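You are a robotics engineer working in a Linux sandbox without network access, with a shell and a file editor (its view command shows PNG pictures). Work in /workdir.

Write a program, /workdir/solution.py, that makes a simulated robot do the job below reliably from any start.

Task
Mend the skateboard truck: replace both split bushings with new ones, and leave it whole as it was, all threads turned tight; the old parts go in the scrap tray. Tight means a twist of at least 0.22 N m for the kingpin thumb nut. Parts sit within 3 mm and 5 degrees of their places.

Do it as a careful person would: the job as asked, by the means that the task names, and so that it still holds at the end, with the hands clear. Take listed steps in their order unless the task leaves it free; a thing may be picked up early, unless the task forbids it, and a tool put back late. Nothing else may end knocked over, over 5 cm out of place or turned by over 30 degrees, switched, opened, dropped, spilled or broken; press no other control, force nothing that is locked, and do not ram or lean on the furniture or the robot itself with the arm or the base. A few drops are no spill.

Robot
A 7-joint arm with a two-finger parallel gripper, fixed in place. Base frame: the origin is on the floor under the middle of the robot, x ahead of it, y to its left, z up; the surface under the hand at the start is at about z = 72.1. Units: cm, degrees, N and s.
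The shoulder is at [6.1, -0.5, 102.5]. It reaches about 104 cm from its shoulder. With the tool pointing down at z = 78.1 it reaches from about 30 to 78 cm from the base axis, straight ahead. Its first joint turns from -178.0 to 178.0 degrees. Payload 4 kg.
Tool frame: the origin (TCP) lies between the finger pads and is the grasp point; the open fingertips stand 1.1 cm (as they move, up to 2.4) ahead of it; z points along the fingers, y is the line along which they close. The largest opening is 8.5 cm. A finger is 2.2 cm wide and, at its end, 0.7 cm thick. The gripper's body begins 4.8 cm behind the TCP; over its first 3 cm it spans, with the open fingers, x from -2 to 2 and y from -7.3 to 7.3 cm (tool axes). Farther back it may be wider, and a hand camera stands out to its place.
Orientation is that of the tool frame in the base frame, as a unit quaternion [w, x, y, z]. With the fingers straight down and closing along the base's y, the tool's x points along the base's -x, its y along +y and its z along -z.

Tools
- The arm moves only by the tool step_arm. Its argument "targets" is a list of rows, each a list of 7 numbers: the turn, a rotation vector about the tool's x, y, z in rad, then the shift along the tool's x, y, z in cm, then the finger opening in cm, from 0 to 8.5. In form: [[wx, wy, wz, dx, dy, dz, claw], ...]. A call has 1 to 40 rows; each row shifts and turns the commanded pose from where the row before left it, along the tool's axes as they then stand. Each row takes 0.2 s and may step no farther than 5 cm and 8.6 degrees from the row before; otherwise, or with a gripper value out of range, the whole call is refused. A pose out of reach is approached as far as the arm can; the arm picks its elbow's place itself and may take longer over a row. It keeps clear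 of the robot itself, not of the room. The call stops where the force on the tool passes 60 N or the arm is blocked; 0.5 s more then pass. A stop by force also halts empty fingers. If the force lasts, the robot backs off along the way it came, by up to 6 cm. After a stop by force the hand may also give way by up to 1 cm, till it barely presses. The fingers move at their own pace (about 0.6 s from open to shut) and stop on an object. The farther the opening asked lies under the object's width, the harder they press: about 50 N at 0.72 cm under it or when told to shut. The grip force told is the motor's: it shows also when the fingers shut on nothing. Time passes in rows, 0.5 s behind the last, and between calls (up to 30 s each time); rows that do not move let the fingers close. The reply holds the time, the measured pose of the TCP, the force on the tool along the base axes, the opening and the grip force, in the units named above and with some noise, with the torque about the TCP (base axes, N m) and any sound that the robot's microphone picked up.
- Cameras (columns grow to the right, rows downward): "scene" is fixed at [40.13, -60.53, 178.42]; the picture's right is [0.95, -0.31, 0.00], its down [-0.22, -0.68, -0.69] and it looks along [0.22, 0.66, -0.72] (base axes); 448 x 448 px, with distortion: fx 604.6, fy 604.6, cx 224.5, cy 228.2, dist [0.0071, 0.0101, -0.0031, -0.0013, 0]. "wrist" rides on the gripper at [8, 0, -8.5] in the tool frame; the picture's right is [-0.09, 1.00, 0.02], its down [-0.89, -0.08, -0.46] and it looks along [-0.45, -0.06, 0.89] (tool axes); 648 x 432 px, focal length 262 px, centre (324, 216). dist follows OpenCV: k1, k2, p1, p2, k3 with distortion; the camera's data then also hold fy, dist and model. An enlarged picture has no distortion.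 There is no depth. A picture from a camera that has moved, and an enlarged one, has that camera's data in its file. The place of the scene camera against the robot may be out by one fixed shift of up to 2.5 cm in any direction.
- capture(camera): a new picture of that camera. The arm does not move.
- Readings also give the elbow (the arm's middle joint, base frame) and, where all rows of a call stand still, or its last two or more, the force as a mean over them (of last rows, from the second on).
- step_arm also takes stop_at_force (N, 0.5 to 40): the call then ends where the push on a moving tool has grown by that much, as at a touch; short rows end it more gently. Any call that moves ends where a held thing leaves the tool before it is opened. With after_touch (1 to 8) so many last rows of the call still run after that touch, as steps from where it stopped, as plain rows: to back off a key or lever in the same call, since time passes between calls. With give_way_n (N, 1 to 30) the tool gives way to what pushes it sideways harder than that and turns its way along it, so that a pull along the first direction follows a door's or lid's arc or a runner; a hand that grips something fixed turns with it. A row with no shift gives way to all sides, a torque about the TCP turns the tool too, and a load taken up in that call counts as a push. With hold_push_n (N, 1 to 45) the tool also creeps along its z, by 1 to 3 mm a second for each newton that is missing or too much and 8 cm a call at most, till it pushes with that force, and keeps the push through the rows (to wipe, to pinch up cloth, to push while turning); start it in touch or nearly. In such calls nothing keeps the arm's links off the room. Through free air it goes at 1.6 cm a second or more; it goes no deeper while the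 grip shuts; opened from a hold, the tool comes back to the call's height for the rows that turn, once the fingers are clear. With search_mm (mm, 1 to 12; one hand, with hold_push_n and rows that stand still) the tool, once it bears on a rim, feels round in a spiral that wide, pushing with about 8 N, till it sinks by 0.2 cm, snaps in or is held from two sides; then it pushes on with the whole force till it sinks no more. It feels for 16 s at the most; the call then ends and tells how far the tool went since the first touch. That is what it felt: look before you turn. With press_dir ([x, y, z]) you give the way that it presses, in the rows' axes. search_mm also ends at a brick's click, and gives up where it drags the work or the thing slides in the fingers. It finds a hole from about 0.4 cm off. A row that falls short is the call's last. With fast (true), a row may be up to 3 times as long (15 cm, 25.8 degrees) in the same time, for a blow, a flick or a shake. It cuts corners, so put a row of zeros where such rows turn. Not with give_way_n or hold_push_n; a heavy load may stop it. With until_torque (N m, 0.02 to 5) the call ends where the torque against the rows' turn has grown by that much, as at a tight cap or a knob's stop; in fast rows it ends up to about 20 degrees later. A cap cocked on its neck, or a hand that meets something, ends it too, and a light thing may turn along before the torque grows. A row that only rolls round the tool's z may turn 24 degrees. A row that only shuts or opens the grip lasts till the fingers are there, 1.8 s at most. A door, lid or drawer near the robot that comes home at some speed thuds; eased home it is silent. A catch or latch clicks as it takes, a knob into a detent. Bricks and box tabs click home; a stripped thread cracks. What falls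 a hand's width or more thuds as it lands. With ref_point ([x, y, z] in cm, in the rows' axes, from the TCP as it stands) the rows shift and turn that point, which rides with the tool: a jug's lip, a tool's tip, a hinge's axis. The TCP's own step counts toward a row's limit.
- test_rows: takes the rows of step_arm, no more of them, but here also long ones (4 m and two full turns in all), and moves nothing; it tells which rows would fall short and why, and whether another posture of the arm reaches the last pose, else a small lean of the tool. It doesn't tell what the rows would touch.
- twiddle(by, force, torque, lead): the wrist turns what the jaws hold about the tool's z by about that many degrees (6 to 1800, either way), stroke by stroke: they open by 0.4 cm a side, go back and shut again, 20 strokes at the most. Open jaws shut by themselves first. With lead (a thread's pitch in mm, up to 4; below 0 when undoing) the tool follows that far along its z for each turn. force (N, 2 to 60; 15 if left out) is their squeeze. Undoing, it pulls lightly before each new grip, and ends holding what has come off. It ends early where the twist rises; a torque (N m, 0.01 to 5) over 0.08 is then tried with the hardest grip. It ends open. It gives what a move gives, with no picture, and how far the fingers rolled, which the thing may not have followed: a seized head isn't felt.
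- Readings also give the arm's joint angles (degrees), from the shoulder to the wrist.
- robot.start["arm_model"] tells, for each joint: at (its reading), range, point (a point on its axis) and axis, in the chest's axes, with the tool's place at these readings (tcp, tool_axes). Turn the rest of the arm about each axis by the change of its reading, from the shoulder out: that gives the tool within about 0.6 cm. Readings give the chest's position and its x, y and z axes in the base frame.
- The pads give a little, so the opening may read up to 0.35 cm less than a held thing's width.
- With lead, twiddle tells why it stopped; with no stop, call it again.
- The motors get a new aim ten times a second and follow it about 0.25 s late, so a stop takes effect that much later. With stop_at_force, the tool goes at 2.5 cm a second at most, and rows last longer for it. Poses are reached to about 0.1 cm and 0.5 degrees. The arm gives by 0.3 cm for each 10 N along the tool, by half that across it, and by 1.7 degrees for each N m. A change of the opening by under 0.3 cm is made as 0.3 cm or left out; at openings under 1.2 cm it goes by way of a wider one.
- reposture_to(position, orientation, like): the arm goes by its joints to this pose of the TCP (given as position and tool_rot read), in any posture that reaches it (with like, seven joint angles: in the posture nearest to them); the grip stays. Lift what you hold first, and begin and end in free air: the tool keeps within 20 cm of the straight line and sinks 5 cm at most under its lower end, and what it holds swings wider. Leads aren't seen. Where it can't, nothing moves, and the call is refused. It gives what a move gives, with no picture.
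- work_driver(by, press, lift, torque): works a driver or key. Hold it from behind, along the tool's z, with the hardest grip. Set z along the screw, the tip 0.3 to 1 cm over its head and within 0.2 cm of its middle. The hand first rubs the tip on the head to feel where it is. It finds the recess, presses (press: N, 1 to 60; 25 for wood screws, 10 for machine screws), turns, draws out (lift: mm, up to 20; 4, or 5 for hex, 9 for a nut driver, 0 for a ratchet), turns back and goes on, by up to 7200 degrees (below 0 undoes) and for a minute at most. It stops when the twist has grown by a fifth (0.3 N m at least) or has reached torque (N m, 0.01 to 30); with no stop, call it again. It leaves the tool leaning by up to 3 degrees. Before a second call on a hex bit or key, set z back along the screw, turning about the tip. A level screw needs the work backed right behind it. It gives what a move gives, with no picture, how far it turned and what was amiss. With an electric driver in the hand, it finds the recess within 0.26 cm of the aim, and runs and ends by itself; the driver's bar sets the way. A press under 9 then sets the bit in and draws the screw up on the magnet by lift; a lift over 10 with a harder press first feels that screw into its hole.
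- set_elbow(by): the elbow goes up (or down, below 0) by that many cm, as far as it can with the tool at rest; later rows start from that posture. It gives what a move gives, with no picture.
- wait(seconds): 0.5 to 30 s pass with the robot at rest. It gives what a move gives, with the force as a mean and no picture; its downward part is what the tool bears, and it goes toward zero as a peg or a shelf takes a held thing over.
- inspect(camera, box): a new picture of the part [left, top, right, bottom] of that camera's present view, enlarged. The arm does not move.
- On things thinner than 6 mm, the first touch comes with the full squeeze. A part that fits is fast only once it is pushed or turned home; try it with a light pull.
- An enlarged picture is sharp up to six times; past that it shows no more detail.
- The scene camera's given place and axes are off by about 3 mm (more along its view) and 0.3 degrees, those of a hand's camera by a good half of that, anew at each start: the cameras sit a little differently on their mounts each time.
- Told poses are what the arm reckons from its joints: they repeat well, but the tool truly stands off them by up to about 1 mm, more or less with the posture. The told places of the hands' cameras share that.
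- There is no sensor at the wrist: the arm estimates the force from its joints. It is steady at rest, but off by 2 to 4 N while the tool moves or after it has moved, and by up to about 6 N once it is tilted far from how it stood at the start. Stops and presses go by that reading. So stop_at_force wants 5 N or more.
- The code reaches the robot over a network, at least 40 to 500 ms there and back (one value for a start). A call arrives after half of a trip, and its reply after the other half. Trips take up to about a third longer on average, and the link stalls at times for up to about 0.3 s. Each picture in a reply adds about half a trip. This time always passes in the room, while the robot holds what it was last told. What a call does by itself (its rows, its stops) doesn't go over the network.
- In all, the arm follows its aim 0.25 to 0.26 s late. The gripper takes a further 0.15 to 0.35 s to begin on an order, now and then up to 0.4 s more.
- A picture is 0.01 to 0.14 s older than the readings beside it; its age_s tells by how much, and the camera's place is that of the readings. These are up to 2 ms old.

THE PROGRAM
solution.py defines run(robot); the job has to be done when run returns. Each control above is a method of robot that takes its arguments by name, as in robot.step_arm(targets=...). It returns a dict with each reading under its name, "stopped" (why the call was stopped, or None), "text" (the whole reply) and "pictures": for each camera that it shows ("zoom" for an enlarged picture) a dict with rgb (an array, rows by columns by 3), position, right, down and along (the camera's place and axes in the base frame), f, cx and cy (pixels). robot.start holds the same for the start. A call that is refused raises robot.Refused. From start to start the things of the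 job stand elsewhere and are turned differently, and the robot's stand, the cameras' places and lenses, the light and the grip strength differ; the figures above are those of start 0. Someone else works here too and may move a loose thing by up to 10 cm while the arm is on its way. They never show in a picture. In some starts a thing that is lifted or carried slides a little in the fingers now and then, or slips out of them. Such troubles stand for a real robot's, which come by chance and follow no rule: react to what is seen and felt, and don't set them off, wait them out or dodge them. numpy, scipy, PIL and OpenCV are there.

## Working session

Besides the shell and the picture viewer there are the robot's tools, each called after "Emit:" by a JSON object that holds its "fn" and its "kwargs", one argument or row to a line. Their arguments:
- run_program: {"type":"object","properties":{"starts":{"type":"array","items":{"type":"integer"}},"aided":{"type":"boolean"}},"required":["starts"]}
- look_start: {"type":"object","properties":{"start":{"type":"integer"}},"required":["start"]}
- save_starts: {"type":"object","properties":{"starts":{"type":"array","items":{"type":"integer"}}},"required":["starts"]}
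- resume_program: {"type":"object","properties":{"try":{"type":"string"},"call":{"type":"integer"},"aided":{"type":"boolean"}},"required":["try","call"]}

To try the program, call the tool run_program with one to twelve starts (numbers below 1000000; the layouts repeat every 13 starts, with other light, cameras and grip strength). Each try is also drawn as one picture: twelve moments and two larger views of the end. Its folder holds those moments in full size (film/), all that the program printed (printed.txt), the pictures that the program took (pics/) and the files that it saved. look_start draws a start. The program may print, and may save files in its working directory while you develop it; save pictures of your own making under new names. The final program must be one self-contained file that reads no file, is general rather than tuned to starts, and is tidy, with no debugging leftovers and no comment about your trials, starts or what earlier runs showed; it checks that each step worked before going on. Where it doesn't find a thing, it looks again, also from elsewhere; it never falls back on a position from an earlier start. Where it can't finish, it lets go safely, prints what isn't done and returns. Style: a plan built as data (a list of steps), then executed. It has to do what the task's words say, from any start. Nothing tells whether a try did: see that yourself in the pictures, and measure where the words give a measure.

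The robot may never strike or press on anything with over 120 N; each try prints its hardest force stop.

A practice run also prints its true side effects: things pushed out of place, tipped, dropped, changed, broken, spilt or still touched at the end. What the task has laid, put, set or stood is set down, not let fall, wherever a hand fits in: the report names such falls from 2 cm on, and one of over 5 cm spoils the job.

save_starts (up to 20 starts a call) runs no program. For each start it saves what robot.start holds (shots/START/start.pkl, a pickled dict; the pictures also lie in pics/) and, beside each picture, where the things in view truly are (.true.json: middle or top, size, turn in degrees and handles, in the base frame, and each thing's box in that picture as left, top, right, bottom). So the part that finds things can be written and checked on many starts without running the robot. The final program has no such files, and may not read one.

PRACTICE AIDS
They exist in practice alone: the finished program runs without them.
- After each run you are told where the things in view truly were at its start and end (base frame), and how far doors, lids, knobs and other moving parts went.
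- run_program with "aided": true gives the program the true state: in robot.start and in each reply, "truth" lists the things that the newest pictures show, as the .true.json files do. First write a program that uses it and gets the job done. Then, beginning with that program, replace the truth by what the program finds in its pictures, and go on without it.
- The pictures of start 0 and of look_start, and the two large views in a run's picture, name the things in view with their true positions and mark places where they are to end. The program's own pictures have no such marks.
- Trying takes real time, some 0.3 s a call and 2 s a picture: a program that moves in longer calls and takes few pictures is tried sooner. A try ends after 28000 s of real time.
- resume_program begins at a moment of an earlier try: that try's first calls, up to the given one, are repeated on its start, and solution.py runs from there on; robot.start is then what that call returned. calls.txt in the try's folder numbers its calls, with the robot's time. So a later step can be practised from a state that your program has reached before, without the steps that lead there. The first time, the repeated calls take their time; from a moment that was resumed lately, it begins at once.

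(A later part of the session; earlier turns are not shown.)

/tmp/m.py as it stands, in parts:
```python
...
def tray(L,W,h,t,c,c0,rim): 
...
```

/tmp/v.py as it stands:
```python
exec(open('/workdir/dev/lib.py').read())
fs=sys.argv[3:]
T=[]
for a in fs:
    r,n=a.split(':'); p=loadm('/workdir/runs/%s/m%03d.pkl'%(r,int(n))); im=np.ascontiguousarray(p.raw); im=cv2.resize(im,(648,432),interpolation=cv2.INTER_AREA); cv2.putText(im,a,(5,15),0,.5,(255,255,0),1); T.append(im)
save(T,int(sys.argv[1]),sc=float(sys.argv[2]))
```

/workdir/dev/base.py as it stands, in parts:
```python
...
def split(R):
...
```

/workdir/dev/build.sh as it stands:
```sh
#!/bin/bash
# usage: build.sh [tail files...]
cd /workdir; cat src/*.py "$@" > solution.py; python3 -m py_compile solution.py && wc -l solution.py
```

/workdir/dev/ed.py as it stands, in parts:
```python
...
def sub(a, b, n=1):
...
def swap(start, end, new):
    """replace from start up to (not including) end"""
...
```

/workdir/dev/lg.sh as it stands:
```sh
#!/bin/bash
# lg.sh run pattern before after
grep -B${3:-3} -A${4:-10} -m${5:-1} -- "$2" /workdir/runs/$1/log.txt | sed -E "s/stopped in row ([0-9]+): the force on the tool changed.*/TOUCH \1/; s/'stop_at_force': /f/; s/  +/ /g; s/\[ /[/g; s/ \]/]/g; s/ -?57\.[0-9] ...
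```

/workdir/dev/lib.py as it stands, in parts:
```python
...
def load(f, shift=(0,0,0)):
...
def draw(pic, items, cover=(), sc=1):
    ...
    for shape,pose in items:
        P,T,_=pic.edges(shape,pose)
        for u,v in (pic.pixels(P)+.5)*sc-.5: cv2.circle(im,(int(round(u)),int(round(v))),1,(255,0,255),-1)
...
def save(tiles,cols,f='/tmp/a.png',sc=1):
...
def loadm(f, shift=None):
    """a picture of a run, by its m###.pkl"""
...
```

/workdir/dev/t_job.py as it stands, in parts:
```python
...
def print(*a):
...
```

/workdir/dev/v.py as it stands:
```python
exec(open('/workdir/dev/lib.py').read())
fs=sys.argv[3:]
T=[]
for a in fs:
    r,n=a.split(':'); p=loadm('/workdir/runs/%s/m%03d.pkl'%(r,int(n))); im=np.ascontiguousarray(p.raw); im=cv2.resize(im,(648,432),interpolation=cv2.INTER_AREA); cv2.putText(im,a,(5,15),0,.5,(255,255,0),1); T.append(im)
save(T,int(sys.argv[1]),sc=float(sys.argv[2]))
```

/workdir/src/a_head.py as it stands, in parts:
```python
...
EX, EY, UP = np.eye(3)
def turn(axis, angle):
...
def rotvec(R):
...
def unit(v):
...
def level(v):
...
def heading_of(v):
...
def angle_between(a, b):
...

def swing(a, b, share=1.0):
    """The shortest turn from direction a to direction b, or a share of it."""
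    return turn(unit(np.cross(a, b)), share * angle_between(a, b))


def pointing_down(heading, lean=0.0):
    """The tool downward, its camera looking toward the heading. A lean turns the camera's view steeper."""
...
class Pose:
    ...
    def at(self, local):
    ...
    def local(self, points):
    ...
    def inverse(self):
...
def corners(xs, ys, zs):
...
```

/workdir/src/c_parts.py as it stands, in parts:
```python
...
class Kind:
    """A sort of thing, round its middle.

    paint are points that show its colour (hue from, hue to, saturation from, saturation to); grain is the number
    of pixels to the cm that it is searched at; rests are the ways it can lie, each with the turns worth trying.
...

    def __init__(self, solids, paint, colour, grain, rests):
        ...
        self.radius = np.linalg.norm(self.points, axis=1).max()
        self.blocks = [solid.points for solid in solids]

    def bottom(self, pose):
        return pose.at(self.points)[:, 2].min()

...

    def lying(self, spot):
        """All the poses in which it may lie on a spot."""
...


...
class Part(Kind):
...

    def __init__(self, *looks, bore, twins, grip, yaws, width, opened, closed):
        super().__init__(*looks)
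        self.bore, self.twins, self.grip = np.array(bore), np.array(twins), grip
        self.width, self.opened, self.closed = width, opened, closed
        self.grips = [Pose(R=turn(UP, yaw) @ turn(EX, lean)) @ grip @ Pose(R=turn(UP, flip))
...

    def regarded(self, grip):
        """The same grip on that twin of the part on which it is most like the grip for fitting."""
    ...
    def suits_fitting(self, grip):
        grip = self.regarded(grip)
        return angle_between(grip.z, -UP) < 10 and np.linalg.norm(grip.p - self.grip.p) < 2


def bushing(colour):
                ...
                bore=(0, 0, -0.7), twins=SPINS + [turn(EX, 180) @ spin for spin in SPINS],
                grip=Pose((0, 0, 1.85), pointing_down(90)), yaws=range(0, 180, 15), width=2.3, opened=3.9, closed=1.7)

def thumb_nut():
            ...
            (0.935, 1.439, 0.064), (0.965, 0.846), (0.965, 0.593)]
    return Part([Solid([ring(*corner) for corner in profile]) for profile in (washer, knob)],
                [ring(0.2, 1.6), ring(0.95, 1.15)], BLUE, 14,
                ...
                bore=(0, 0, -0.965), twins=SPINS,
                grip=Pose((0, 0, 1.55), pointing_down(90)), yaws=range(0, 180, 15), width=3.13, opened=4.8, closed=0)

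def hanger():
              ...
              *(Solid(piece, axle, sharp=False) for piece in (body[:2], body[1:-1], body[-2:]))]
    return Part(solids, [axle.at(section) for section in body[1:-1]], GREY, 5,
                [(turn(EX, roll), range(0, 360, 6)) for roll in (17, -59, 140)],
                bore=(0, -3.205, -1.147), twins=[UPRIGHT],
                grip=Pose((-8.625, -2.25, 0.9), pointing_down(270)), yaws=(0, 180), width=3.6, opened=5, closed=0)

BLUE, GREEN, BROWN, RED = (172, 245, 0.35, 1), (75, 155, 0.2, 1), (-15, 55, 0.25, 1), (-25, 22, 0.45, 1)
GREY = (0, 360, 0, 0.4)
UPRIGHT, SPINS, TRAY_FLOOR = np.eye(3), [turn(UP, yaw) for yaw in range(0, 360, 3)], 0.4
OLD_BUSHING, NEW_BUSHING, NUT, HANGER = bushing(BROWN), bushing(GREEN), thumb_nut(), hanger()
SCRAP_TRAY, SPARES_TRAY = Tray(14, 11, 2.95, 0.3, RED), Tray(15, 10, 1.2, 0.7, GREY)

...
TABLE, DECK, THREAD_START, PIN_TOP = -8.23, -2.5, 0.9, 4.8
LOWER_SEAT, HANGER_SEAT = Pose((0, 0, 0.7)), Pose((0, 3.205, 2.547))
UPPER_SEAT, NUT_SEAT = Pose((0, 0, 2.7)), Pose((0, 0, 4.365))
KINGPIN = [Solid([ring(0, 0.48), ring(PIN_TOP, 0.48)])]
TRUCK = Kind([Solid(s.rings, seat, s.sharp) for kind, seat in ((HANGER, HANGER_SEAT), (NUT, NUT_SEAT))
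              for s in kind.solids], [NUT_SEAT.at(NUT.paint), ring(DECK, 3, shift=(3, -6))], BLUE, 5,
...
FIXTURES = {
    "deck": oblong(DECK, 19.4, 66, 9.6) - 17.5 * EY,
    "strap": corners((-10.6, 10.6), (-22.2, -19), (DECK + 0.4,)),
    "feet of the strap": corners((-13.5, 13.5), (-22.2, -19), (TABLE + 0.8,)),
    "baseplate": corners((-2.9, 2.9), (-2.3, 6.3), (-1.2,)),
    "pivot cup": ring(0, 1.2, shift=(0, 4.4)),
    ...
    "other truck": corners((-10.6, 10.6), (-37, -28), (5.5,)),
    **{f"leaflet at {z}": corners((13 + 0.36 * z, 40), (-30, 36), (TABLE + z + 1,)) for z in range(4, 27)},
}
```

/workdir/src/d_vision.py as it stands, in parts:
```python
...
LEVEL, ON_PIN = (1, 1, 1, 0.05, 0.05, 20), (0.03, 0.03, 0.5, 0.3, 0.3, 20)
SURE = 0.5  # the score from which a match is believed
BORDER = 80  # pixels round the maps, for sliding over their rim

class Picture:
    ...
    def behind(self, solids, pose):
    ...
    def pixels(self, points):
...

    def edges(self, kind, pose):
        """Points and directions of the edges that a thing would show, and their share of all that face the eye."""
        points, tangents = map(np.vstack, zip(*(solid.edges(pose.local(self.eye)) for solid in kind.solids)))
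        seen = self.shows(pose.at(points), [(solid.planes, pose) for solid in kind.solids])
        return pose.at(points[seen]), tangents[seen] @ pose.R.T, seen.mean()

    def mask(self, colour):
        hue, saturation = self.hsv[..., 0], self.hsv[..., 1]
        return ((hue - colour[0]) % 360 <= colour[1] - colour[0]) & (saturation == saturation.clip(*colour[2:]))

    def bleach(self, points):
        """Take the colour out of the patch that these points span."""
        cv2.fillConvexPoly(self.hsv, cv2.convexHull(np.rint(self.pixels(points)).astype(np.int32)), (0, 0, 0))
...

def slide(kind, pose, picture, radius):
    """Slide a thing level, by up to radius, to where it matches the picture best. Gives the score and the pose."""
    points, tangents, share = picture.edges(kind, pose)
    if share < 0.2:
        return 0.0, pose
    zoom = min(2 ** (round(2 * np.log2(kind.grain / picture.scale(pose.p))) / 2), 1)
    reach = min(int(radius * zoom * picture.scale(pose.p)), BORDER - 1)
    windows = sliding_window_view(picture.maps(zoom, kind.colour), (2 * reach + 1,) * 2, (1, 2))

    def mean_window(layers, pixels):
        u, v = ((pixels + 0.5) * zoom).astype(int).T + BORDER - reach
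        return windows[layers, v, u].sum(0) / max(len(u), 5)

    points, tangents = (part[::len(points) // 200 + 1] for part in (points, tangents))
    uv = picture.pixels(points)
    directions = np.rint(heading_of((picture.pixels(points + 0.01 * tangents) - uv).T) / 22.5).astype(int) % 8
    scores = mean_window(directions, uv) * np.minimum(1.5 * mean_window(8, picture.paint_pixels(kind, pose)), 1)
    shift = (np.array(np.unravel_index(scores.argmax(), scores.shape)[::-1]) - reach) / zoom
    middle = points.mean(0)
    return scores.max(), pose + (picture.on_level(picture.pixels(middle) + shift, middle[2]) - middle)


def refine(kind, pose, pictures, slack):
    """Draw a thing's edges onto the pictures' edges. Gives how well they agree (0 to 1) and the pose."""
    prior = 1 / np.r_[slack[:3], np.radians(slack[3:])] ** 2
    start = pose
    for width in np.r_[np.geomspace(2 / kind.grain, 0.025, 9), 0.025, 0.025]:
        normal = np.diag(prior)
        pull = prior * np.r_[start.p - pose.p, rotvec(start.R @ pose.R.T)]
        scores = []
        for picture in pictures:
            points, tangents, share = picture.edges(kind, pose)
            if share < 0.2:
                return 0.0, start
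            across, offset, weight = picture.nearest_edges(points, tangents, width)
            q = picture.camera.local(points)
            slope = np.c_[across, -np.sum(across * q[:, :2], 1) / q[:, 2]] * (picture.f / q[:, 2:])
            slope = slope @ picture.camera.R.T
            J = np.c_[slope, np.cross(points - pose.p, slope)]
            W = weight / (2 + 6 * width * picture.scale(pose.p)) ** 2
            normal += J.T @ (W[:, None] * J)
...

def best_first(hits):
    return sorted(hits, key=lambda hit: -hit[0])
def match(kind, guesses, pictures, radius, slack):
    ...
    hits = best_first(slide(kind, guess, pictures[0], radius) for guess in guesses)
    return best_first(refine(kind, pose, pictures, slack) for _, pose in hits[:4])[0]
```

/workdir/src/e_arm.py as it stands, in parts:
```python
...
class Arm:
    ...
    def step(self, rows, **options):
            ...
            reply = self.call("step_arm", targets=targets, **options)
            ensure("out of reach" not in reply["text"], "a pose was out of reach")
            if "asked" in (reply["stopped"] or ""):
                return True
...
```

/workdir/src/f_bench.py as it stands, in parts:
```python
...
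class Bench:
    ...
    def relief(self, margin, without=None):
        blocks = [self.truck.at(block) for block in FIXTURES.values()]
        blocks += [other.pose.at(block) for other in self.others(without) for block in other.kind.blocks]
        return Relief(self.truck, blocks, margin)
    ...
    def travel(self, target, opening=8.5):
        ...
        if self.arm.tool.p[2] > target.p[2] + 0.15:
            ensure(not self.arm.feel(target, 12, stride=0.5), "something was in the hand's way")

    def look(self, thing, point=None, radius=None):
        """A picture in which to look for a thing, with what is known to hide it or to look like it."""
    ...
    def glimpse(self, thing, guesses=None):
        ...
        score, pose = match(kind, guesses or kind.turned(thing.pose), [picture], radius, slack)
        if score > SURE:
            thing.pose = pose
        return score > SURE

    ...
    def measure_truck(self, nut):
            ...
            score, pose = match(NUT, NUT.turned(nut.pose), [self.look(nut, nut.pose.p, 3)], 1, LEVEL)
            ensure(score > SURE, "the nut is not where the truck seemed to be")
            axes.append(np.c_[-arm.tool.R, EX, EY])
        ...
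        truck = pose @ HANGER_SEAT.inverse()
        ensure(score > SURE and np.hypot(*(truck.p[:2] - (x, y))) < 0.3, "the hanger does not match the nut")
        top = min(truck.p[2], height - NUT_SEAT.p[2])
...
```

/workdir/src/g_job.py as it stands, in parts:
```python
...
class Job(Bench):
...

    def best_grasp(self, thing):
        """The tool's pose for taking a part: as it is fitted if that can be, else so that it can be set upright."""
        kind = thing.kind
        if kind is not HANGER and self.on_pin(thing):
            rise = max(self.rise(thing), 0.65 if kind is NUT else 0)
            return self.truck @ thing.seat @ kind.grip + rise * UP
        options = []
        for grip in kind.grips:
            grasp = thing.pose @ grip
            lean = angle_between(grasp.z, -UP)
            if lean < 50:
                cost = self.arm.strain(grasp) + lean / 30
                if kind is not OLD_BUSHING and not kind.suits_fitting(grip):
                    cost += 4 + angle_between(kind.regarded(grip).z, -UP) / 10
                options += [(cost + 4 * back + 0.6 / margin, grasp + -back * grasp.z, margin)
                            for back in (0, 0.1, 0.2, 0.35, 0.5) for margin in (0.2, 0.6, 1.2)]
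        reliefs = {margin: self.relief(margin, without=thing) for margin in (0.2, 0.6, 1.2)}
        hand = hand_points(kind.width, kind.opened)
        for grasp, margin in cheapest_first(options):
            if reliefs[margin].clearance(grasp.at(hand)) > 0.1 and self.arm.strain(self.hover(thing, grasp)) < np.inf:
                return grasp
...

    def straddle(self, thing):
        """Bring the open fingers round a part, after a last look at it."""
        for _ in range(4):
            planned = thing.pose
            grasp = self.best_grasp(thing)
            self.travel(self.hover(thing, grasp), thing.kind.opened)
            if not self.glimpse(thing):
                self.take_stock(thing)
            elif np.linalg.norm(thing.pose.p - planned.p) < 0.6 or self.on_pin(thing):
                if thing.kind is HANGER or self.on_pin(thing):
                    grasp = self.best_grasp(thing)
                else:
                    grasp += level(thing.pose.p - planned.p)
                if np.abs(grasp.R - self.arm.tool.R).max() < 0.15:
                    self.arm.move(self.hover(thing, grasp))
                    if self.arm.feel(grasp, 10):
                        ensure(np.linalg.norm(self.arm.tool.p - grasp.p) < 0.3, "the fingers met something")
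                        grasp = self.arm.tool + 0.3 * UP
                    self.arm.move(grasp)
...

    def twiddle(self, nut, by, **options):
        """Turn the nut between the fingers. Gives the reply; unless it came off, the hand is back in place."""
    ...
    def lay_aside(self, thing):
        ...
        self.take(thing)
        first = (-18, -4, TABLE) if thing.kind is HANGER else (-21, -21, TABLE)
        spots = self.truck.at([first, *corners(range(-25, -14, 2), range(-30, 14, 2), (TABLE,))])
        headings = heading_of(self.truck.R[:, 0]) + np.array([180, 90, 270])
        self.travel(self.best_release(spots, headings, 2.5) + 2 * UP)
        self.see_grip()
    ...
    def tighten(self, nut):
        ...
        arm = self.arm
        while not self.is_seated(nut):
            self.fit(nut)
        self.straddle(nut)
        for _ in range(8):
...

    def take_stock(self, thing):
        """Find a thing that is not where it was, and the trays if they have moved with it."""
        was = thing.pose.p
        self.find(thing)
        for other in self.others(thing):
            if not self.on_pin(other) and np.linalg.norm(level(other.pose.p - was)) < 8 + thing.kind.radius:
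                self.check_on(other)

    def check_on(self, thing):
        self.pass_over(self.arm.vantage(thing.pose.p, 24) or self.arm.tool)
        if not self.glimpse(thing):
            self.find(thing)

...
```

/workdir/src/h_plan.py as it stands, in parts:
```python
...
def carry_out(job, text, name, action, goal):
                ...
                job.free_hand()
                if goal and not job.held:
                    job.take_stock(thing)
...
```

```bash
cd /workdir && grep "M .* HANGER" runs/020_start1/log.txt | cut -c1-60 | head -20; dev/lg.sh 020_start8 "^Setback" 5 32 | grep -v "^ \.[0-9]* r[0-9]* .*8.5"; grep "SCRAP_TRAY\|glimpse OLD" runs/020_start{3,11}/log.txt | cut -c1-130; python3 dev/v.py 3 .7 020_start1:96 020_start1:99 020_start1:243
```

```text
  M measure_truck HANGER [20] 0.63 [49.97 44.35 82.34] yaw 3
  M glimpse HANGER [90] 0.66 [50.03 44.37 82.41] yaw 38.4 z 
  M see_grip HANGER [96] 0.64 [50.   44.32 86.23] yaw 38.2 z
  M see_grip HANGER [96] 0.65 [50.   44.32 86.22] yaw 38.2 z
  M see_grip HANGER [99] 0.58 [37.76 22.92 76.66] yaw 37.6 z
  M see_grip HANGER [99] 0.58 [37.76 22.92 76.68] yaw 37.6 z
  M glimpse HANGER [105] 0.57 [38.92 21.28 74.52] yaw 37.9 z
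  M glimpse HANGER [141] 0.49 [38.9  21.26 74.48] yaw -142.2
  M sightings HANGER [147, 145] 0.50 [38.91 21.22 74.49] yaw
  M sightings HANGER [151, 149] 0.10 [20.32 20.21 73.12] yaw
  M sightings HANGER [157, 155] 0.54 [38.91 21.22 74.45] yaw
  M glimpse HANGER [162] 0.49 [38.88 21.3  74.43] yaw 37.7 z
  M sightings HANGER [168, 166] 0.57 [38.9  21.22 74.45] yaw
  M glimpse HANGER [173] 0.47 [38.89 21.29 74.46] yaw -142.2
  M sightings HANGER [179, 177] 0.55 [38.91 21.24 74.46] yaw
  M glimpse HANGER [184] 0.48 [38.91 21.27 74.45] yaw -142.2
  M sightings HANGER [190, 188] 0.55 [38.91 21.22 74.46] yaw
  M sightings HANGER [199, 197] 0.55 [38.9  21.2  74.46] yaw
  M glimpse HANGER [204] 0.48 [38.89 21.29 74.45] yaw 37.7 z
  M sightings HANGER [210, 208] 0.57 [38.91 21.22 74.46] yaw
 .107 r2 t409 [65.7 5.71 83.7] J7 -79 [-0. -0.2] F [-2.1, 1.3, 3.4] gap 3.92 0.1 
 .108 r2 t410 [65.69 5.71 83.7] J7 -78 [-0. -0.2] F [-1.1, 0.2, 1.5] gap 2.27 37.3 
 .109 r19{f40} t415 [65.69 5.67 88.91] J7 -80 [-0. -0.2] F [-0.5, 1.3, 1.2] gap 2.27 36.6 
 M see_grip OLD_BUSHING [110] 0.78 [65.69 5.56 87.02] yaw -1.5 z [-0.2 0.4] | hand [0.01 0.1 1.89] yaw -89.6 z [-0.2 0.2] | err [-0.01 -0.04 0.02] y-92.0 t0
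 .111 r26 t417 [66.71 9.01 89.5] J7 -64 [-0. -0.3] F [-1.7, 0.0, 1.6] gap 1.65 0.1 stopped in row 5: the held thing left the tool; the commanded pose is now the measured one 
Setback (scrap the lower split bushing): stopped in row 5: the held thing left the tool; the commanded pose is now the measured one
 .112 r7{f20} t419 [66.72 9.02 92.5] J7 -65 [-0.1 -0.3] F [-1.5, 0.3, 1.4] gap 1.65 0.1 
 M sightings OLD_BUSHING [118, 116] 0.13 [53.81 -6.97 73.08] yaw 166.8 z [-56.1 11.5 1.7] | truck [-11.51 -12.92 -7.92] yaw 168.3 z [-56.4 10. 1.7] | err [-18.89 -38.87 -0.82] y55.0 t0
 M sightings OLD_BUSHING [122, 120] 0.08 [56.55 15.99 80.97] yaw -28.5 z [-51.1 25.9 -1.1] | truck [-9.38 10.11 -0.03] yaw -27.0 z [-51.8 24.6 -1.1] | err [-16.15 -15.91 7.07] y55.0 t0
 M sightings OLD_BUSHING [126, 124] 0.04 [57.99 20.37 76.64] yaw -165.0 z [55.3 14.8 -2.2] | truck [-8.05 14.53 -4.37] yaw -163.5 z [54.9 16.3 -2.2] | err [-14.71 -11.53 2.74] y55.0 t0
 M sightings OLD_BUSHING [132, 130] 0.03 [49.2 21.53 71.33] yaw -0.3 z [57.3 -0.6 0.9] | truck [-16.87 15.45 -9.68] yaw 1.2 z [57.3 0.9 0.9] | err [-23.5 -10.37 -2.57] y55.0 t0
 M sightings OLD_BUSHING [136, 134] 0.21 [54.56 -1.35 76.87] yaw 170.3 z [-56.2 3.9 10.7] | truck [-10.91 -7.28 -4.14] yaw 171.8 z [-56.2 2.4 10.7] | err [-18.14 -33.25 2.97] y55.0 t0
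 M sightings OLD_BUSHING [140, 138] 0.16 [54.53 -3.95 76.49] yaw 168.5 z [-56.4 7.7 6.7] | truck [-10.87 -9.88 -4.52] yaw 170.0 z [-56.6 6.2 6.7] | err [-18.17 -35.85 2.59] y55.0 t0
 M sightings OLD_BUSHING [146, 144] 0.14 [57.86 31.94 76.83] yaw 90.3 z [-0.4 57.3 0.3] | truck [-8.48 26.09 -4.17] yaw 91.8 z [-1.9 57.3 0.3] | err [-14.84 0.04 2.93] y55.0 t0
 M sightings OLD_BUSHING [150, 148] 0.25 [67.44 26.56 73.89] yaw 179.1 z [57. -1.8 -5.1] | truck [1.24 20.95 -7.11] yaw -179.3 z [57.1 -0.3 -5.1] | err [-5.26 -5.34 -0.01] y55.0 t0
 M sightings OLD_BUSHING [154, 152] 0.00 [66.07 16.45 76.67] yaw -0.0 z [-0.6 -0.1] | truck [0.13 10.82 -4.33] yaw 1.5 z [-0.6 -0.1] | err [-6.63 -15.45 2.77] y55.0 t0
runs/020_start3/log.txt:  M sightings SCRAP_TRAY [26, 24] 0.77 [82.79 25.8  72.15] yaw -88.8 z [ 0.   0.  57.3] | truck [12.61 27.
runs/020_start3/log.txt:  M glimpse OLD_BUSHING [72] 0.77 [69.23 -1.17 83.12] yaw -2.0 z [-0.  -0.  57.3] | truck [-0.01 -0.    2.
runs/020_start3/log.txt:  M glimpse SCRAP_TRAY [80] 0.76 [82.81 25.81 72.15] yaw 91.2 z [ 0.  -0.  57.3] | truck [12.64 27.42 -8.2
runs/020_start3/log.txt:  M glimpse OLD_BUSHING [84] 0.75 [81.48 26.24 73.26] yaw 0.0 z [ 0.2 -0.1 57.3] | truck [11.3  27.81 -7.1
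runs/020_start3/log.txt:  M glimpse OLD_BUSHING [105] 0.81 [69.23 -1.16 81.12] yaw -2.0 z [-0.  -0.  57.3] | truck [-0.    0.    0
runs/020_start3/log.txt:  M glimpse OLD_BUSHING [134] 0.82 [ 45.66 -16.33  72.88] yaw 0.0 z [-0.1 -0.1 57.3] | truck [-23.04 -15.9
runs/020_start11/log.txt:  M sightings SCRAP_TRAY [26, 24] 0.72 [77.01 18.13 71.72] yaw -119.1 z [-0.  -0.  57.3] | truck [13.88 2
runs/020_start11/log.txt:  M glimpse OLD_BUSHING [72] 0.75 [ 65.64 -10.06  82.69] yaw 5.2 z [ 0.  -0.  57.3] | truck [ 0.01 -0.06 
runs/020_start11/log.txt:  M glimpse SCRAP_TRAY [81] 0.75 [76.99 18.18 71.71] yaw -119.1 z [ 0.   0.  57.3] | truck [13.86 27.04 -
runs/020_start11/log.txt:  M glimpse OLD_BUSHING [85] 0.82 [74.96 17.06 72.83] yaw -0.0 z [-0.1 -0.  57.3] | truck [11.75 26.1  -7
runs/020_start11/log.txt:  M glimpse OLD_BUSHING [106] 0.80 [ 65.62 -10.05  80.77] yaw 5.2 z [-0.   0.  57.3] | truck [-0.01 -0.06
runs/020_start11/log.txt:  M glimpse OLD_BUSHING [135] 0.82 [ 45.14 -37.98  72.44] yaw -0.0 z [ 0.1 -0.1 57.3] | truck [-22.93 -26
```

View /tmp/a.png

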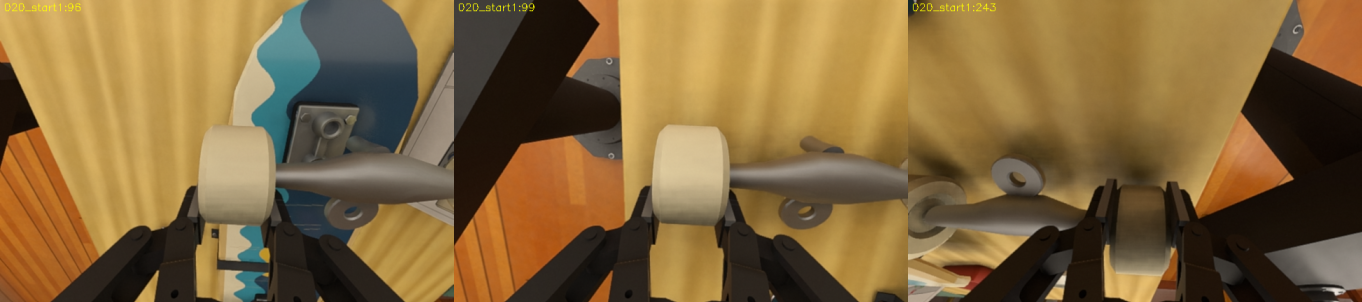

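View /workdir/runs/020_start8/film.png

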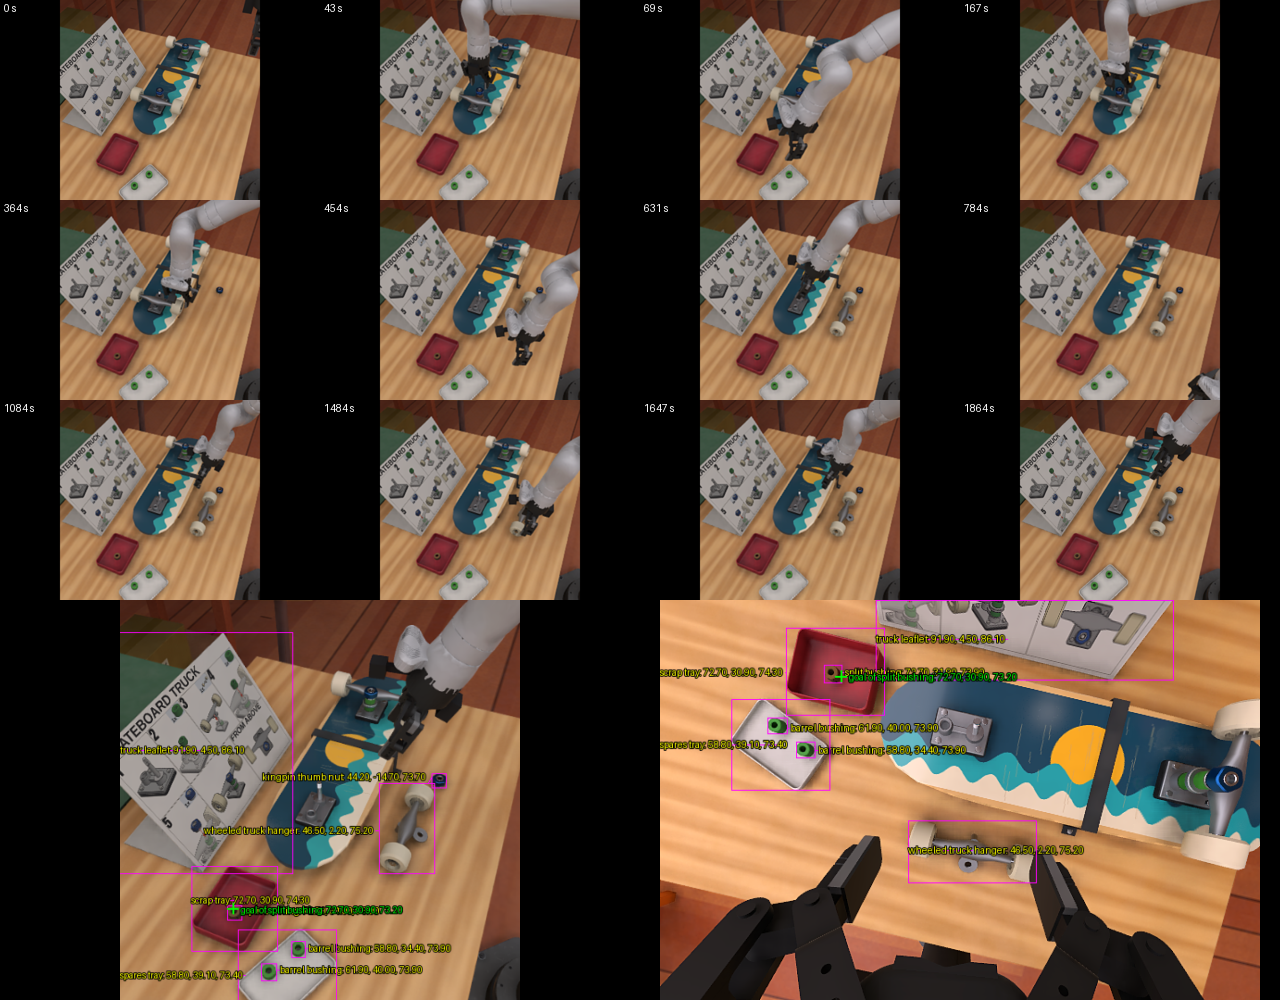

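```bash
cd /workdir && python3 - <<'EOF'
import glob,pickle
seen={}
for f in sorted(glob.glob('runs/020_start8/m*.pkl')):
    n=int(f.split('/m')[-1][:-4])
    if n<112 or n>260: continue
    d=pickle.load(open(f,'rb'))
    for t in d['truth'] or []:
        if 'split' in t['name']: seen.setdefault((tuple(t['centre']),t['tilt']),[]).append(n)
for k,v in seen.items(): print(k,v[:20])
EOF
dev/lg.sh 020_start8 "a pose was out" 4 0 | cut -c1-330; grep -m1 "out of reach," runs/020_start8/log.txt | cut -c90-400
```

```text
((63.5, -10.6, 73.9), 90) [114]
((72.7, 31.9, 73.9), 0) [114, 116, 118, 120, 122, 124, 126, 128, 130, 132, 134, 136, 138, 140, 142, 144, 146, 148, 150, 152]
 .221 r8 t614 [36.87 -15.98 84.67] J7 10 [4. -3.4] F [-1.0, 1.3, 2.0] gap 8.51 0.1 
 .223 r8 t616 [29.44 -25.41 84.71] J7 32 [4.1 -3.2] F [-0.5, 1.6, 0.6] gap 8.51 0.1 
 M sightings OLD_BUSHING [224, 222] 0.04 [33.98 -20.61 74.34] yaw 0.3 z [57.3 0.6 1.8] | truck [-30.98 -27.08 -6.66] yaw 1.8 z [57.2 2.1 1.8] | err [-38.72 -52.51 0.44] y55.0 t0
 .225 r39 t626 [82.13 28.6 101.71] J7 1 [22.5 8.9] F [-0.7, -0.6, 0.4] gap 8.51 0.2 ['out of reach, approached as far as the arm can: row 38 (row 38: joint 4 at its end (1 is at the shoulder
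Setback (scrap the lower split bushing): a pose was out of reach
  ['out of reach, approached as far as the arm can: row 38 (row 38: joint 4 at its end (1 is at the shoulder); short by 1.0 cm and 0.0 degrees)']
```

```bash
cd /workdir && cat >> dev/lib.py <<'EOF'
def fits(run):
    out=[]; f=open('/workdir/runs/%s/fits.pkl'%run,'rb')
    try:
        while True:
            w,k,ns,s,p,R=pickle.load(f); out.append((w,k,ns,s,Pose(p,R)))
    except EOFError: return out
def states(run):
    out=[]; f=open('/workdir/runs/%s/states.pkl'%run,'rb')
    try:
        while True: out.append(pickle.load(f))
    except EOFError: return out
def pic(run,n): return loadm('/workdir/runs/%s/m%03d.pkl'%(run,n))
def drawW(p,kind,pose,sc=1):
    im=cv2.resize(np.ascontiguousarray(p.raw),None,fx=sc,fy=sc,interpolation=cv2.INTER_CUBIC)
    P,T,_=p.edges(kind,pose)
    if len(P):
        _,_,w=p.nearest_edges(P,T,.025)
        for (u,v),x in zip((p.pixels(P)+.5)*sc-.5,w): cv2.circle(im,(int(round(u)),int(round(v))),1,(int(255*(1-x)),int(255*x),0),-1)
    return im
EOF
cat > /tmp/e.py <<'EOF'
exec(open('/workdir/dev/lib.py').read())
T=[]
for run,n in [('020_start1',141),('020_start1',147),('020_start1',243),('020_start3',96)]:
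    f=[f for f in fits(run) if f[2][0]==n][-1]; p=pic(run,n); T.append(drawW(p,HANGER,f[4])); print(f[3],p.painted(HANGER,f[4]),p.size)
save(T,2)
EOF
python3 /tmp/e.py
```

```text
0.48702981819709135 0.5138888888888888 [648 432]
0.4983178585767746 0.60625 [648 432]
0.5042390485933005 0.48760330578512395 [648 432]
0.5963441063376034 0.6274509803921569 [648 432]
```

View /tmp/a.png

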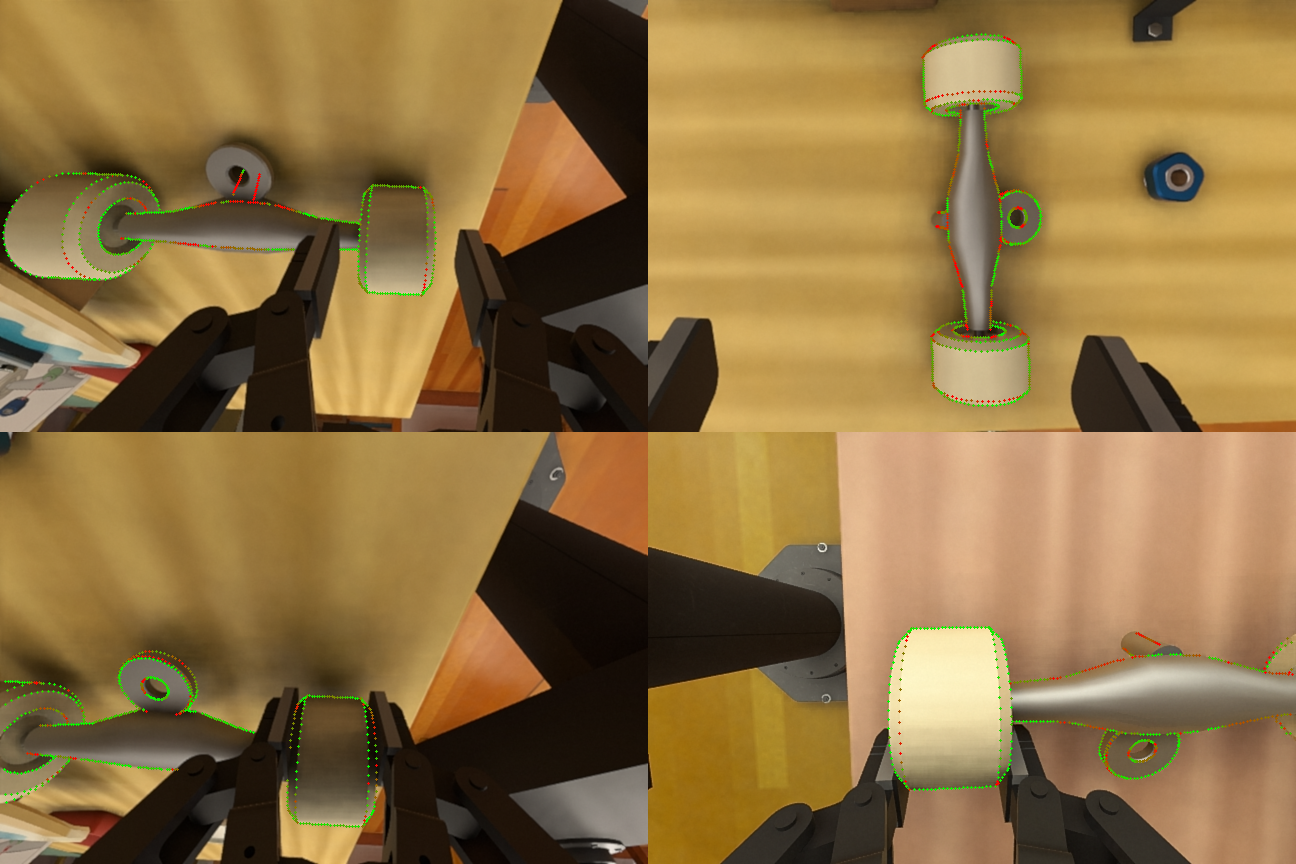

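```bash
cd /workdir && python3 - <<'EOF'
exec(open('/workdir/dev/ed.py').read())
# --- telltale
swap('    def edges(self, kind, pose):','    def mask','''    def edges(self, kind, pose):
        """Points and directions of the edges that a thing would show, and which of them are its first solid's.

        Gives None if too little of that solid is in view.
        """
        edges = [solid.edges(pose.local(self.eye)) for solid in kind.solids]
        points, tangents = map(np.vstack, zip(*edges))
        first = np.arange(len(points)) < len(edges[0][0])
        seen = self.shows(pose.at(points), [(solid.planes, pose) for solid in kind.solids])
        return (pose.at(points[seen]), tangents[seen] @ pose.R.T, first[seen]) if seen[first].mean() > 0.15 else None

''')
swap('def slide(kind','def best_first','''def slide(kind, pose, picture, radius):
    """Slide a thing level, by up to radius, to where it matches the picture best. Gives the score and the pose."""
    edges = picture.edges(kind, pose)
    if not edges:
        return 0.0, pose
    zoom = min(2 ** (round(2 * np.log2(kind.grain / picture.scale(pose.p))) / 2), 1)
    reach = min(int(radius * zoom * picture.scale(pose.p)), BORDER - 1)
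    windows = sliding_window_view(picture.maps(zoom, kind.colour), (2 * reach + 1,) * 2, (1, 2))

    def mean_window(layers, pixels):
        u, v = ((pixels + 0.5) * zoom).astype(int).T + BORDER - reach
        return windows[layers, v, u].sum(0) / max(len(u), 5)

    points, tangents, first = (part[::len(part) // 200 + 1] for part in edges)
    uv = picture.pixels(points)
    directions = np.rint(heading_of((picture.pixels(points + 0.01 * tangents) - uv).T) / 22.5).astype(int) % 8
    scores = score_of(mean_window(directions, uv), mean_window(directions[first], uv[first]),
                      mean_window(8, picture.paint_pixels(kind, pose)))
    shift = (np.array(np.unravel_index(scores.argmax(), scores.shape)[::-1]) - reach) / zoom
    middle = points.mean(0)
    return scores.max(), pose + (picture.on_level(picture.pixels(middle) + shift, middle[2]) - middle)


def refine(kind, pose, pictures, slack):
    """Draw a thing's edges onto the pictures' edges. Gives the score and the pose."""
    prior = 1 / np.r_[slack[:3], np.radians(slack[3:])] ** 2
    start = pose
    for width in np.r_[np.geomspace(2 / kind.grain, 0.025, 9), 0.025, 0.025]:
        normal = np.diag(prior)
        pull = prior * np.r_[start.p - pose.p, rotvec(start.R @ pose.R.T)]
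        agreement = []
        for picture in pictures:
            edges = picture.edges(kind, pose)
            if not edges:
                return 0.0, start
            points, tangents, first = edges
            across, offset, weight = picture.nearest_edges(points, tangents, width)
            q = picture.camera.local(points)
            slope = np.c_[across, -np.sum(across * q[:, :2], 1) / q[:, 2]] * (picture.f / q[:, 2:])
            slope = slope @ picture.camera.R.T
            J = np.c_[slope, np.cross(points - pose.p, slope)]
            W = weight / (2 + 6 * width * picture.scale(pose.p)) ** 2
            normal += J.T @ (W[:, None] * J)
            pull += J.T @ (W * offset)
            agreement.append((weight.mean(), weight[first].mean()))
        step = np.linalg.solve(normal, pull)
        pose = Pose(pose.p + step[:3], Rotation.from_rotvec(step[3:]).as_matrix() @ pose.R)
    return score_of(*np.mean(agreement, 0), pictures[0].painted(kind, pose)), pose


''')
sub('def slide(kind','''def score_of(all_edges, first_edges, paint):
    """The score of a match (0 to 1), from how well all edges, those of the first solid and the colour agree."""
    return np.sqrt(all_edges * first_edges) * np.minimum(1.5 * paint, 1)


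def slide(kind''')
sub('''    """A sort of thing, round its middle.

''','''    """A sort of thing, round its middle. Its first solid is the one that it is best told by.

''')
sub('for profile in (washer, knob)','for profile in (knob, washer)')
sub('((HANGER, HANGER_SEAT), (NUT, NUT_SEAT))','((NUT, NUT_SEAT), (HANGER, HANGER_SEAT))')
sub('body[1:-1]], GREY, 5,','body[1:-1]], METAL, 5,')
sub('GREY = (0, 360, 0, 0.4)','WHITE, METAL = (0, 360, 0, 0.4), (0, 360, 0, 0.6)')
sub('0.7, GREY)','0.7, WHITE)')
# --- grips
sub('''grip=Pose((-8.625, -2.25, 0.9), pointing_down(270)), yaws=(0, 180), width=3.6, opened=5, closed=0)''','''grip=Pose(R=turn(EX, -8)) @ Pose((-8.625, -2.25, 0.8), pointing_down(90)), yaws=(0, 180), lean=25,
                width=3.6, opened=5, closed=0)''')
sub('yaws=range(0, 180, 15), width=2.3','yaws=range(0, 180, 15), lean=10,\n                width=2.3')
sub('yaws=range(0, 180, 15), width=3.13','yaws=range(0, 180, 15), lean=10,\n                width=3.13')
sub('grip, yaws, width, opened, closed):','grip, yaws, lean, width, opened, closed):')
sub('self.width, self.opened, self.closed = width, opened, closed','self.lean, self.width, self.opened, self.closed = lean, width, opened, closed')
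sub('angle_between(grip.z, -UP) < 10 and','angle_between(grip.z, self.grip.z) < self.lean and')
sub('''def swing(a, b, share=1.0):
    """The shortest turn from direction a to direction b, or a share of it."""
    return turn(unit(np.cross(a, b)), share * angle_between(a, b))
''','''def turn_between(a, b):
    """The angle by which two poses differ."""
    return np.degrees(np.linalg.norm(rotvec(a.R.T @ b.R)))


def swing(a, b):
    """The shortest turn from direction a to direction b."""
    return turn(unit(np.cross(a, b)), angle_between(a, b))
''')
swap('    def best_grasp','        reliefs =','''    def best_grasp(self, thing):
        """The tool's pose for taking a part: as it is fitted if that can be, else so that it can be set upright."""
        kind = thing.kind
        if kind is not HANGER and self.on_pin(thing):
            rise = max(self.rise(thing), 0.65 if kind is NUT else 0)
            return self.truck @ thing.seat @ kind.grip + rise * UP
        options = []
        for grip in kind.grips:
            grasp = thing.pose @ grip
            lean = angle_between(grasp.z, -UP)
            if lean < 50:
                cost = self.arm.strain(grasp) + lean / 30
                if kind is not OLD_BUSHING:
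                    cost += 4 * (not kind.suits_fitting(grip)) + angle_between(kind.regarded(grip).z, kind.grip.z) / 10
                    cost += turn_between(kind.regarded(grip), kind.grip) / 90
                if np.linalg.norm(grasp.p - self.arm.tool.p) < 8:
                    cost += turn_between(grasp, self.arm.tool) / 40
                options += [(cost + 4 * back + 0.6 / margin, grasp + -back * grasp.z, margin)
                            for back in (0, 0.1, 0.2, 0.35, 0.5) for margin in (0.2, 0.6, 1.2)]
''')
swap('    def straddle','    def twiddle','''    def straddle(self, thing):
        """Bring the open fingers round a part, after a last look at it."""
        arm = self.arm
        for _ in range(5):
            self.travel(self.hover(thing, self.best_grasp(thing)), thing.kind.opened)
            if not self.glimpse(thing):
                self.take_stock(thing)
                continue
            grasp = self.best_grasp(thing)
            if np.linalg.norm(self.hover(thing, grasp).p - arm.tool.p) < 1 and turn_between(grasp, arm.tool) < 20:
                arm.move(self.hover(thing, grasp))
                if arm.feel(grasp, 10):
                    ensure(np.linalg.norm(arm.tool.p - grasp.p) < 0.3, "the fingers met something")
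                    arm.move(arm.tool + 0.3 * UP)
                return
        raise Setback("it does not lie still")

''')
# --- reach
sub('''            ensure("out of reach" not in reply["text"], "a pose was out of reach")
''','')
sub('''"something was in the hand's way")
''','''"something was in the hand's way")
        ensure(np.linalg.norm(self.arm.tool.p - target.p) < 0.7, "the arm fell short")
''')
# --- leaflet, table edge
sub('''    **{f"leaflet at {z}": corners((13 + 0.36 * z, 40), (-30, 36), (TABLE + z + 1,)) for z in range(4, 27)},
}''','''}
LEAFLET_FOOT, TABLE_EDGE = 13, -33


def leaflet(foot, end):
    """Blocks for the room that the leaflet may take up behind the board, sloping back from its foot."""
    return [corners((foot + 0.36 * z, 45), (-30, end), (TABLE + z + 1,)) for z in range(4, 27)]''')
sub('''        blocks = [self.truck.at(block) for block in FIXTURES.values()]
''','''        tray = self.things["scrap tray"].pose
        x, y, _ = (self.truck.local(tray.at(SCRAP_TRAY.points)) if tray else np.zeros((1, 3))).T
        blocks = [*FIXTURES.values(), *leaflet(LEAFLET_FOOT, y.min()), *leaflet(max(LEAFLET_FOOT, x.max()), 36)]
        blocks = [self.truck.at(block) for block in blocks]
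''')
sub('''        headings = heading_of(self.truck.R[:, 0]) + np.array([180, 90, 270])
''','''        headings = heading_of(self.truck.R[:, 0]) + np.array([180] if thing.kind is HANGER else [180, 90, 270])
''')
sub('LEAFLET_FOOT, TABLE_EDGE = 13, -33','LEAFLET_FOOT = 13')
sub('(-18, -4, TABLE) if thing.kind is HANGER else (-21, -21, TABLE)','(-19, -3, TABLE) if thing.kind is HANGER else (-20, -23, TABLE)')
# --- stock with a part in hand
swap('    def take_stock','    def check_on','''    def take_stock(self, thing):
        """Find a thing again, unless it is in the hand, and see whether those round it have moved."""
        places = [thing.pose.p]
        if thing is not self.held:
            self.find(thing)
            places.append(thing.pose.p)
        for other in self.others(thing):
            gap = np.linalg.norm(level(other.pose.p - places), axis=1).min() - thing.kind.radius - other.kind.radius
            if gap < (10 if self.held else 3) and not self.on_pin(other):
                self.check_on(other)

''')
sub('if goal and not job.held:','if goal:')
sub('''        while not self.is_seated(nut):
            self.fit(nut)
''','''        if not self.is_seated(nut):
            self.fit(nut)
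            return
''')
EOF
sed -i 's/P,T,_=pic.edges(shape,pose)/P,T,_=pic.edges(shape,pose) or (np.zeros((0,3)),)*3/; s/P,T,_=p.edges(kind,pose)/P,T,_=p.edges(kind,pose) or (np.zeros((0,3)),)*3/' dev/lib.py
cat > /tmp/e.py <<'EOF'
exec(open('/workdir/dev/lib.py').read())
for run in ['020_start1','020_start3','020_start6','020_start11','018_start0']:
    seen=set(); k=0
    for w,kn,ns,s,pose in fits(run):
        if kn not in('HANGER','TRUCK') or ns[0] in seen: continue
        seen.add(ns[0]); k+=1
        if k>8: break
        P=[pic(run,n) for n in ns]; kind=globals()[kn]
        if w=='measure_truck':
            t=pose@HANGER_SEAT.inverse()@NUT_SEAT; P[0].behind(NUT.solids,t)
        a=refine(kind,pose,P,NEAR)[0]
        R=sorted((refine(kind,g,P,NEAR) for _,g in best_first(slide(kind,Pose(pose.p,q.R),P[0],.5) for q in kind.lying(pose.p))[:10]),key=lambda h:-h[0])
        other=[r[0] for r in R if turn_between(r[1],R[0][1])>30]
        print(run,w,kn,ns,'old %.2f new %.2f  best %.2f off %.0f  other %.2f'%(s,a,R[0][0],turn_between(R[0][1],pose),max(other+[0])))
EOF
python3 /tmp/e.py
```

```text
020_start1 sightings TRUCK [8, 6] old 0.58 new 0.51  best 0.52 off 0  other 0.39
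020_start1 measure_truck HANGER [20] old 0.63 new 0.57  best 0.56 off 180  other 0.42
020_start1 glimpse HANGER [90] old 0.66 new 0.65  best 0.34 off 180  other 0.28
020_start1 see_grip HANGER [96] old 0.64 new 0.66  best 0.29 off 177  other 0.24
020_start1 see_grip HANGER [99] old 0.58 new 0.63  best 0.63 off 0  other 0.31
020_start1 glimpse HANGER [105] old 0.57 new 0.61  best 0.61 off 0  other 0.32
020_start1 glimpse HANGER [141] old 0.49 new 0.00  best 0.56 off 180  other 0.38
020_start1 sightings HANGER [147, 145] old 0.50 new 0.55  best 0.55 off 0  other 0.39
020_start3 sightings TRUCK [8, 6] old 0.60 new 0.55  best 0.55 off 0  other 0.39
020_start3 measure_truck HANGER [20] old 0.68 new 0.62  best 0.61 off 18  other 0.58
020_start3 glimpse HANGER [87] old 0.70 new 0.69  best 0.33 off 180  other 0.22
020_start3 see_grip HANGER [93] old 0.67 new 0.68  best 0.29 off 180  other 0.24
020_start3 see_grip HANGER [96] old 0.60 new 0.62  best 0.62 off 0  other 0.26
020_start3 glimpse HANGER [102] old 0.64 new 0.63  best 0.63 off 0  other 0.34
020_start6 sightings TRUCK [8, 6] old 0.68 new 0.69  best 0.69 off 0  other 0.46
020_start6 measure_truck HANGER [20] old 0.71 new 0.61  best 0.71 off 19  other 0.64
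020_start6 glimpse HANGER [87] old 0.72 new 0.69  best 0.35 off 180  other 0.34
020_start6 see_grip HANGER [93] old 0.73 new 0.74  best 0.36 off 180  other 0.29
020_start6 see_grip HANGER [96] old 0.69 new 0.66  best 0.66 off 0  other 0.31
020_start6 glimpse HANGER [102] old 0.67 new 0.58  best 0.58 off 0  other 0.36
020_start6 glimpse HANGER [137] old 0.72 new 0.53  best 0.57 off 2  other 0.38
020_start6 see_grip HANGER [143] old 0.68 new 0.00  best 0.33 off 180  other 0.16
020_start11 sightings TRUCK [8, 6] old 0.63 new 0.59  best 0.59 off 0  other 0.42
020_start11 measure_truck HANGER [20] old 0.69 new 0.62  best 0.63 off 18  other 0.55
020_start11 glimpse HANGER [88] old 0.71 new 0.67  best 0.47 off 139  other 0.41
020_start11 see_grip HANGER [94] old 0.76 new 0.76  best 0.36 off 180  other 0.36
020_start11 see_grip HANGER [97] old 0.80 new 0.78  best 0.78 off 0  other 0.32
020_start11 glimpse HANGER [103] old 0.73 new 0.67  best 0.67 off 0  other 0.33
018_start0 sightings TRUCK [8, 6] old 0.66 new 0.66  best 0.66 off 0  other 0.37
018_start0 measure_truck HANGER [20] old 0.71 new 0.63  best 0.66 off 19  other 0.53
018_start0 glimpse HANGER [92] old 0.76 new 0.65  best 0.44 off 180  other 0.34
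018_start0 see_grip HANGER [98] old 0.77 new 0.76  best 0.36 off 179  other 0.36
018_start0 see_grip HANGER [101] old 0.69 new 0.67  best 0.67 off 0  other 0.35
018_start0 see_grip HANGER [106] old 0.69 new 0.64  best 0.64 off 0  other 0.32
018_start0 see_grip HANGER [108] old 0.70 new 0.68  best 0.68 off 0  other 0.36
018_start0 glimpse HANGER [114] old 0.71 new 0.65  best 0.65 off 0  other 0.41
```

```bash
cd /workdir && python3 - <<'EOF'
exec(open('/workdir/dev/ed.py').read())
sub('''SURE = 0.5  # the score from which a match is believed
''','')
sub('''        self.blocks = [solid.points for solid in solids]
''','''        self.blocks = [solid.points for solid in solids]
        self.sure = 0.4 if len(solids) > 2 else 0.5  # the score from which a match is believed
''')
sub('''        if score > SURE:
            thing.pose = pose
        return score > SURE''','''        if score > kind.sure:
            thing.pose = pose
        return score > kind.sure''')
sub('''            if score > SURE:
                yield''','''            if score > kind.sure:
                yield''')
sub('ensure(score > SURE, "the nut','ensure(score > NUT.sure, "the nut')
sub('ensure(score > SURE and','ensure(score > HANGER.sure and')
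sub('SURE','kind.sure',3)
sub('hits[:4]','hits[:8]')
EOF
cat >> dev/t_job.py <<'EOF'
_find = Bench.find
def find(self, thing):
    if self.arm.robot.n > 650: raise SystemExit('too many calls')
    return _find(self, thing)
Bench.find = find
EOF
dev/build.sh dev/t_log.py dev/t_job.py
```

```text
1289 solution.py
```

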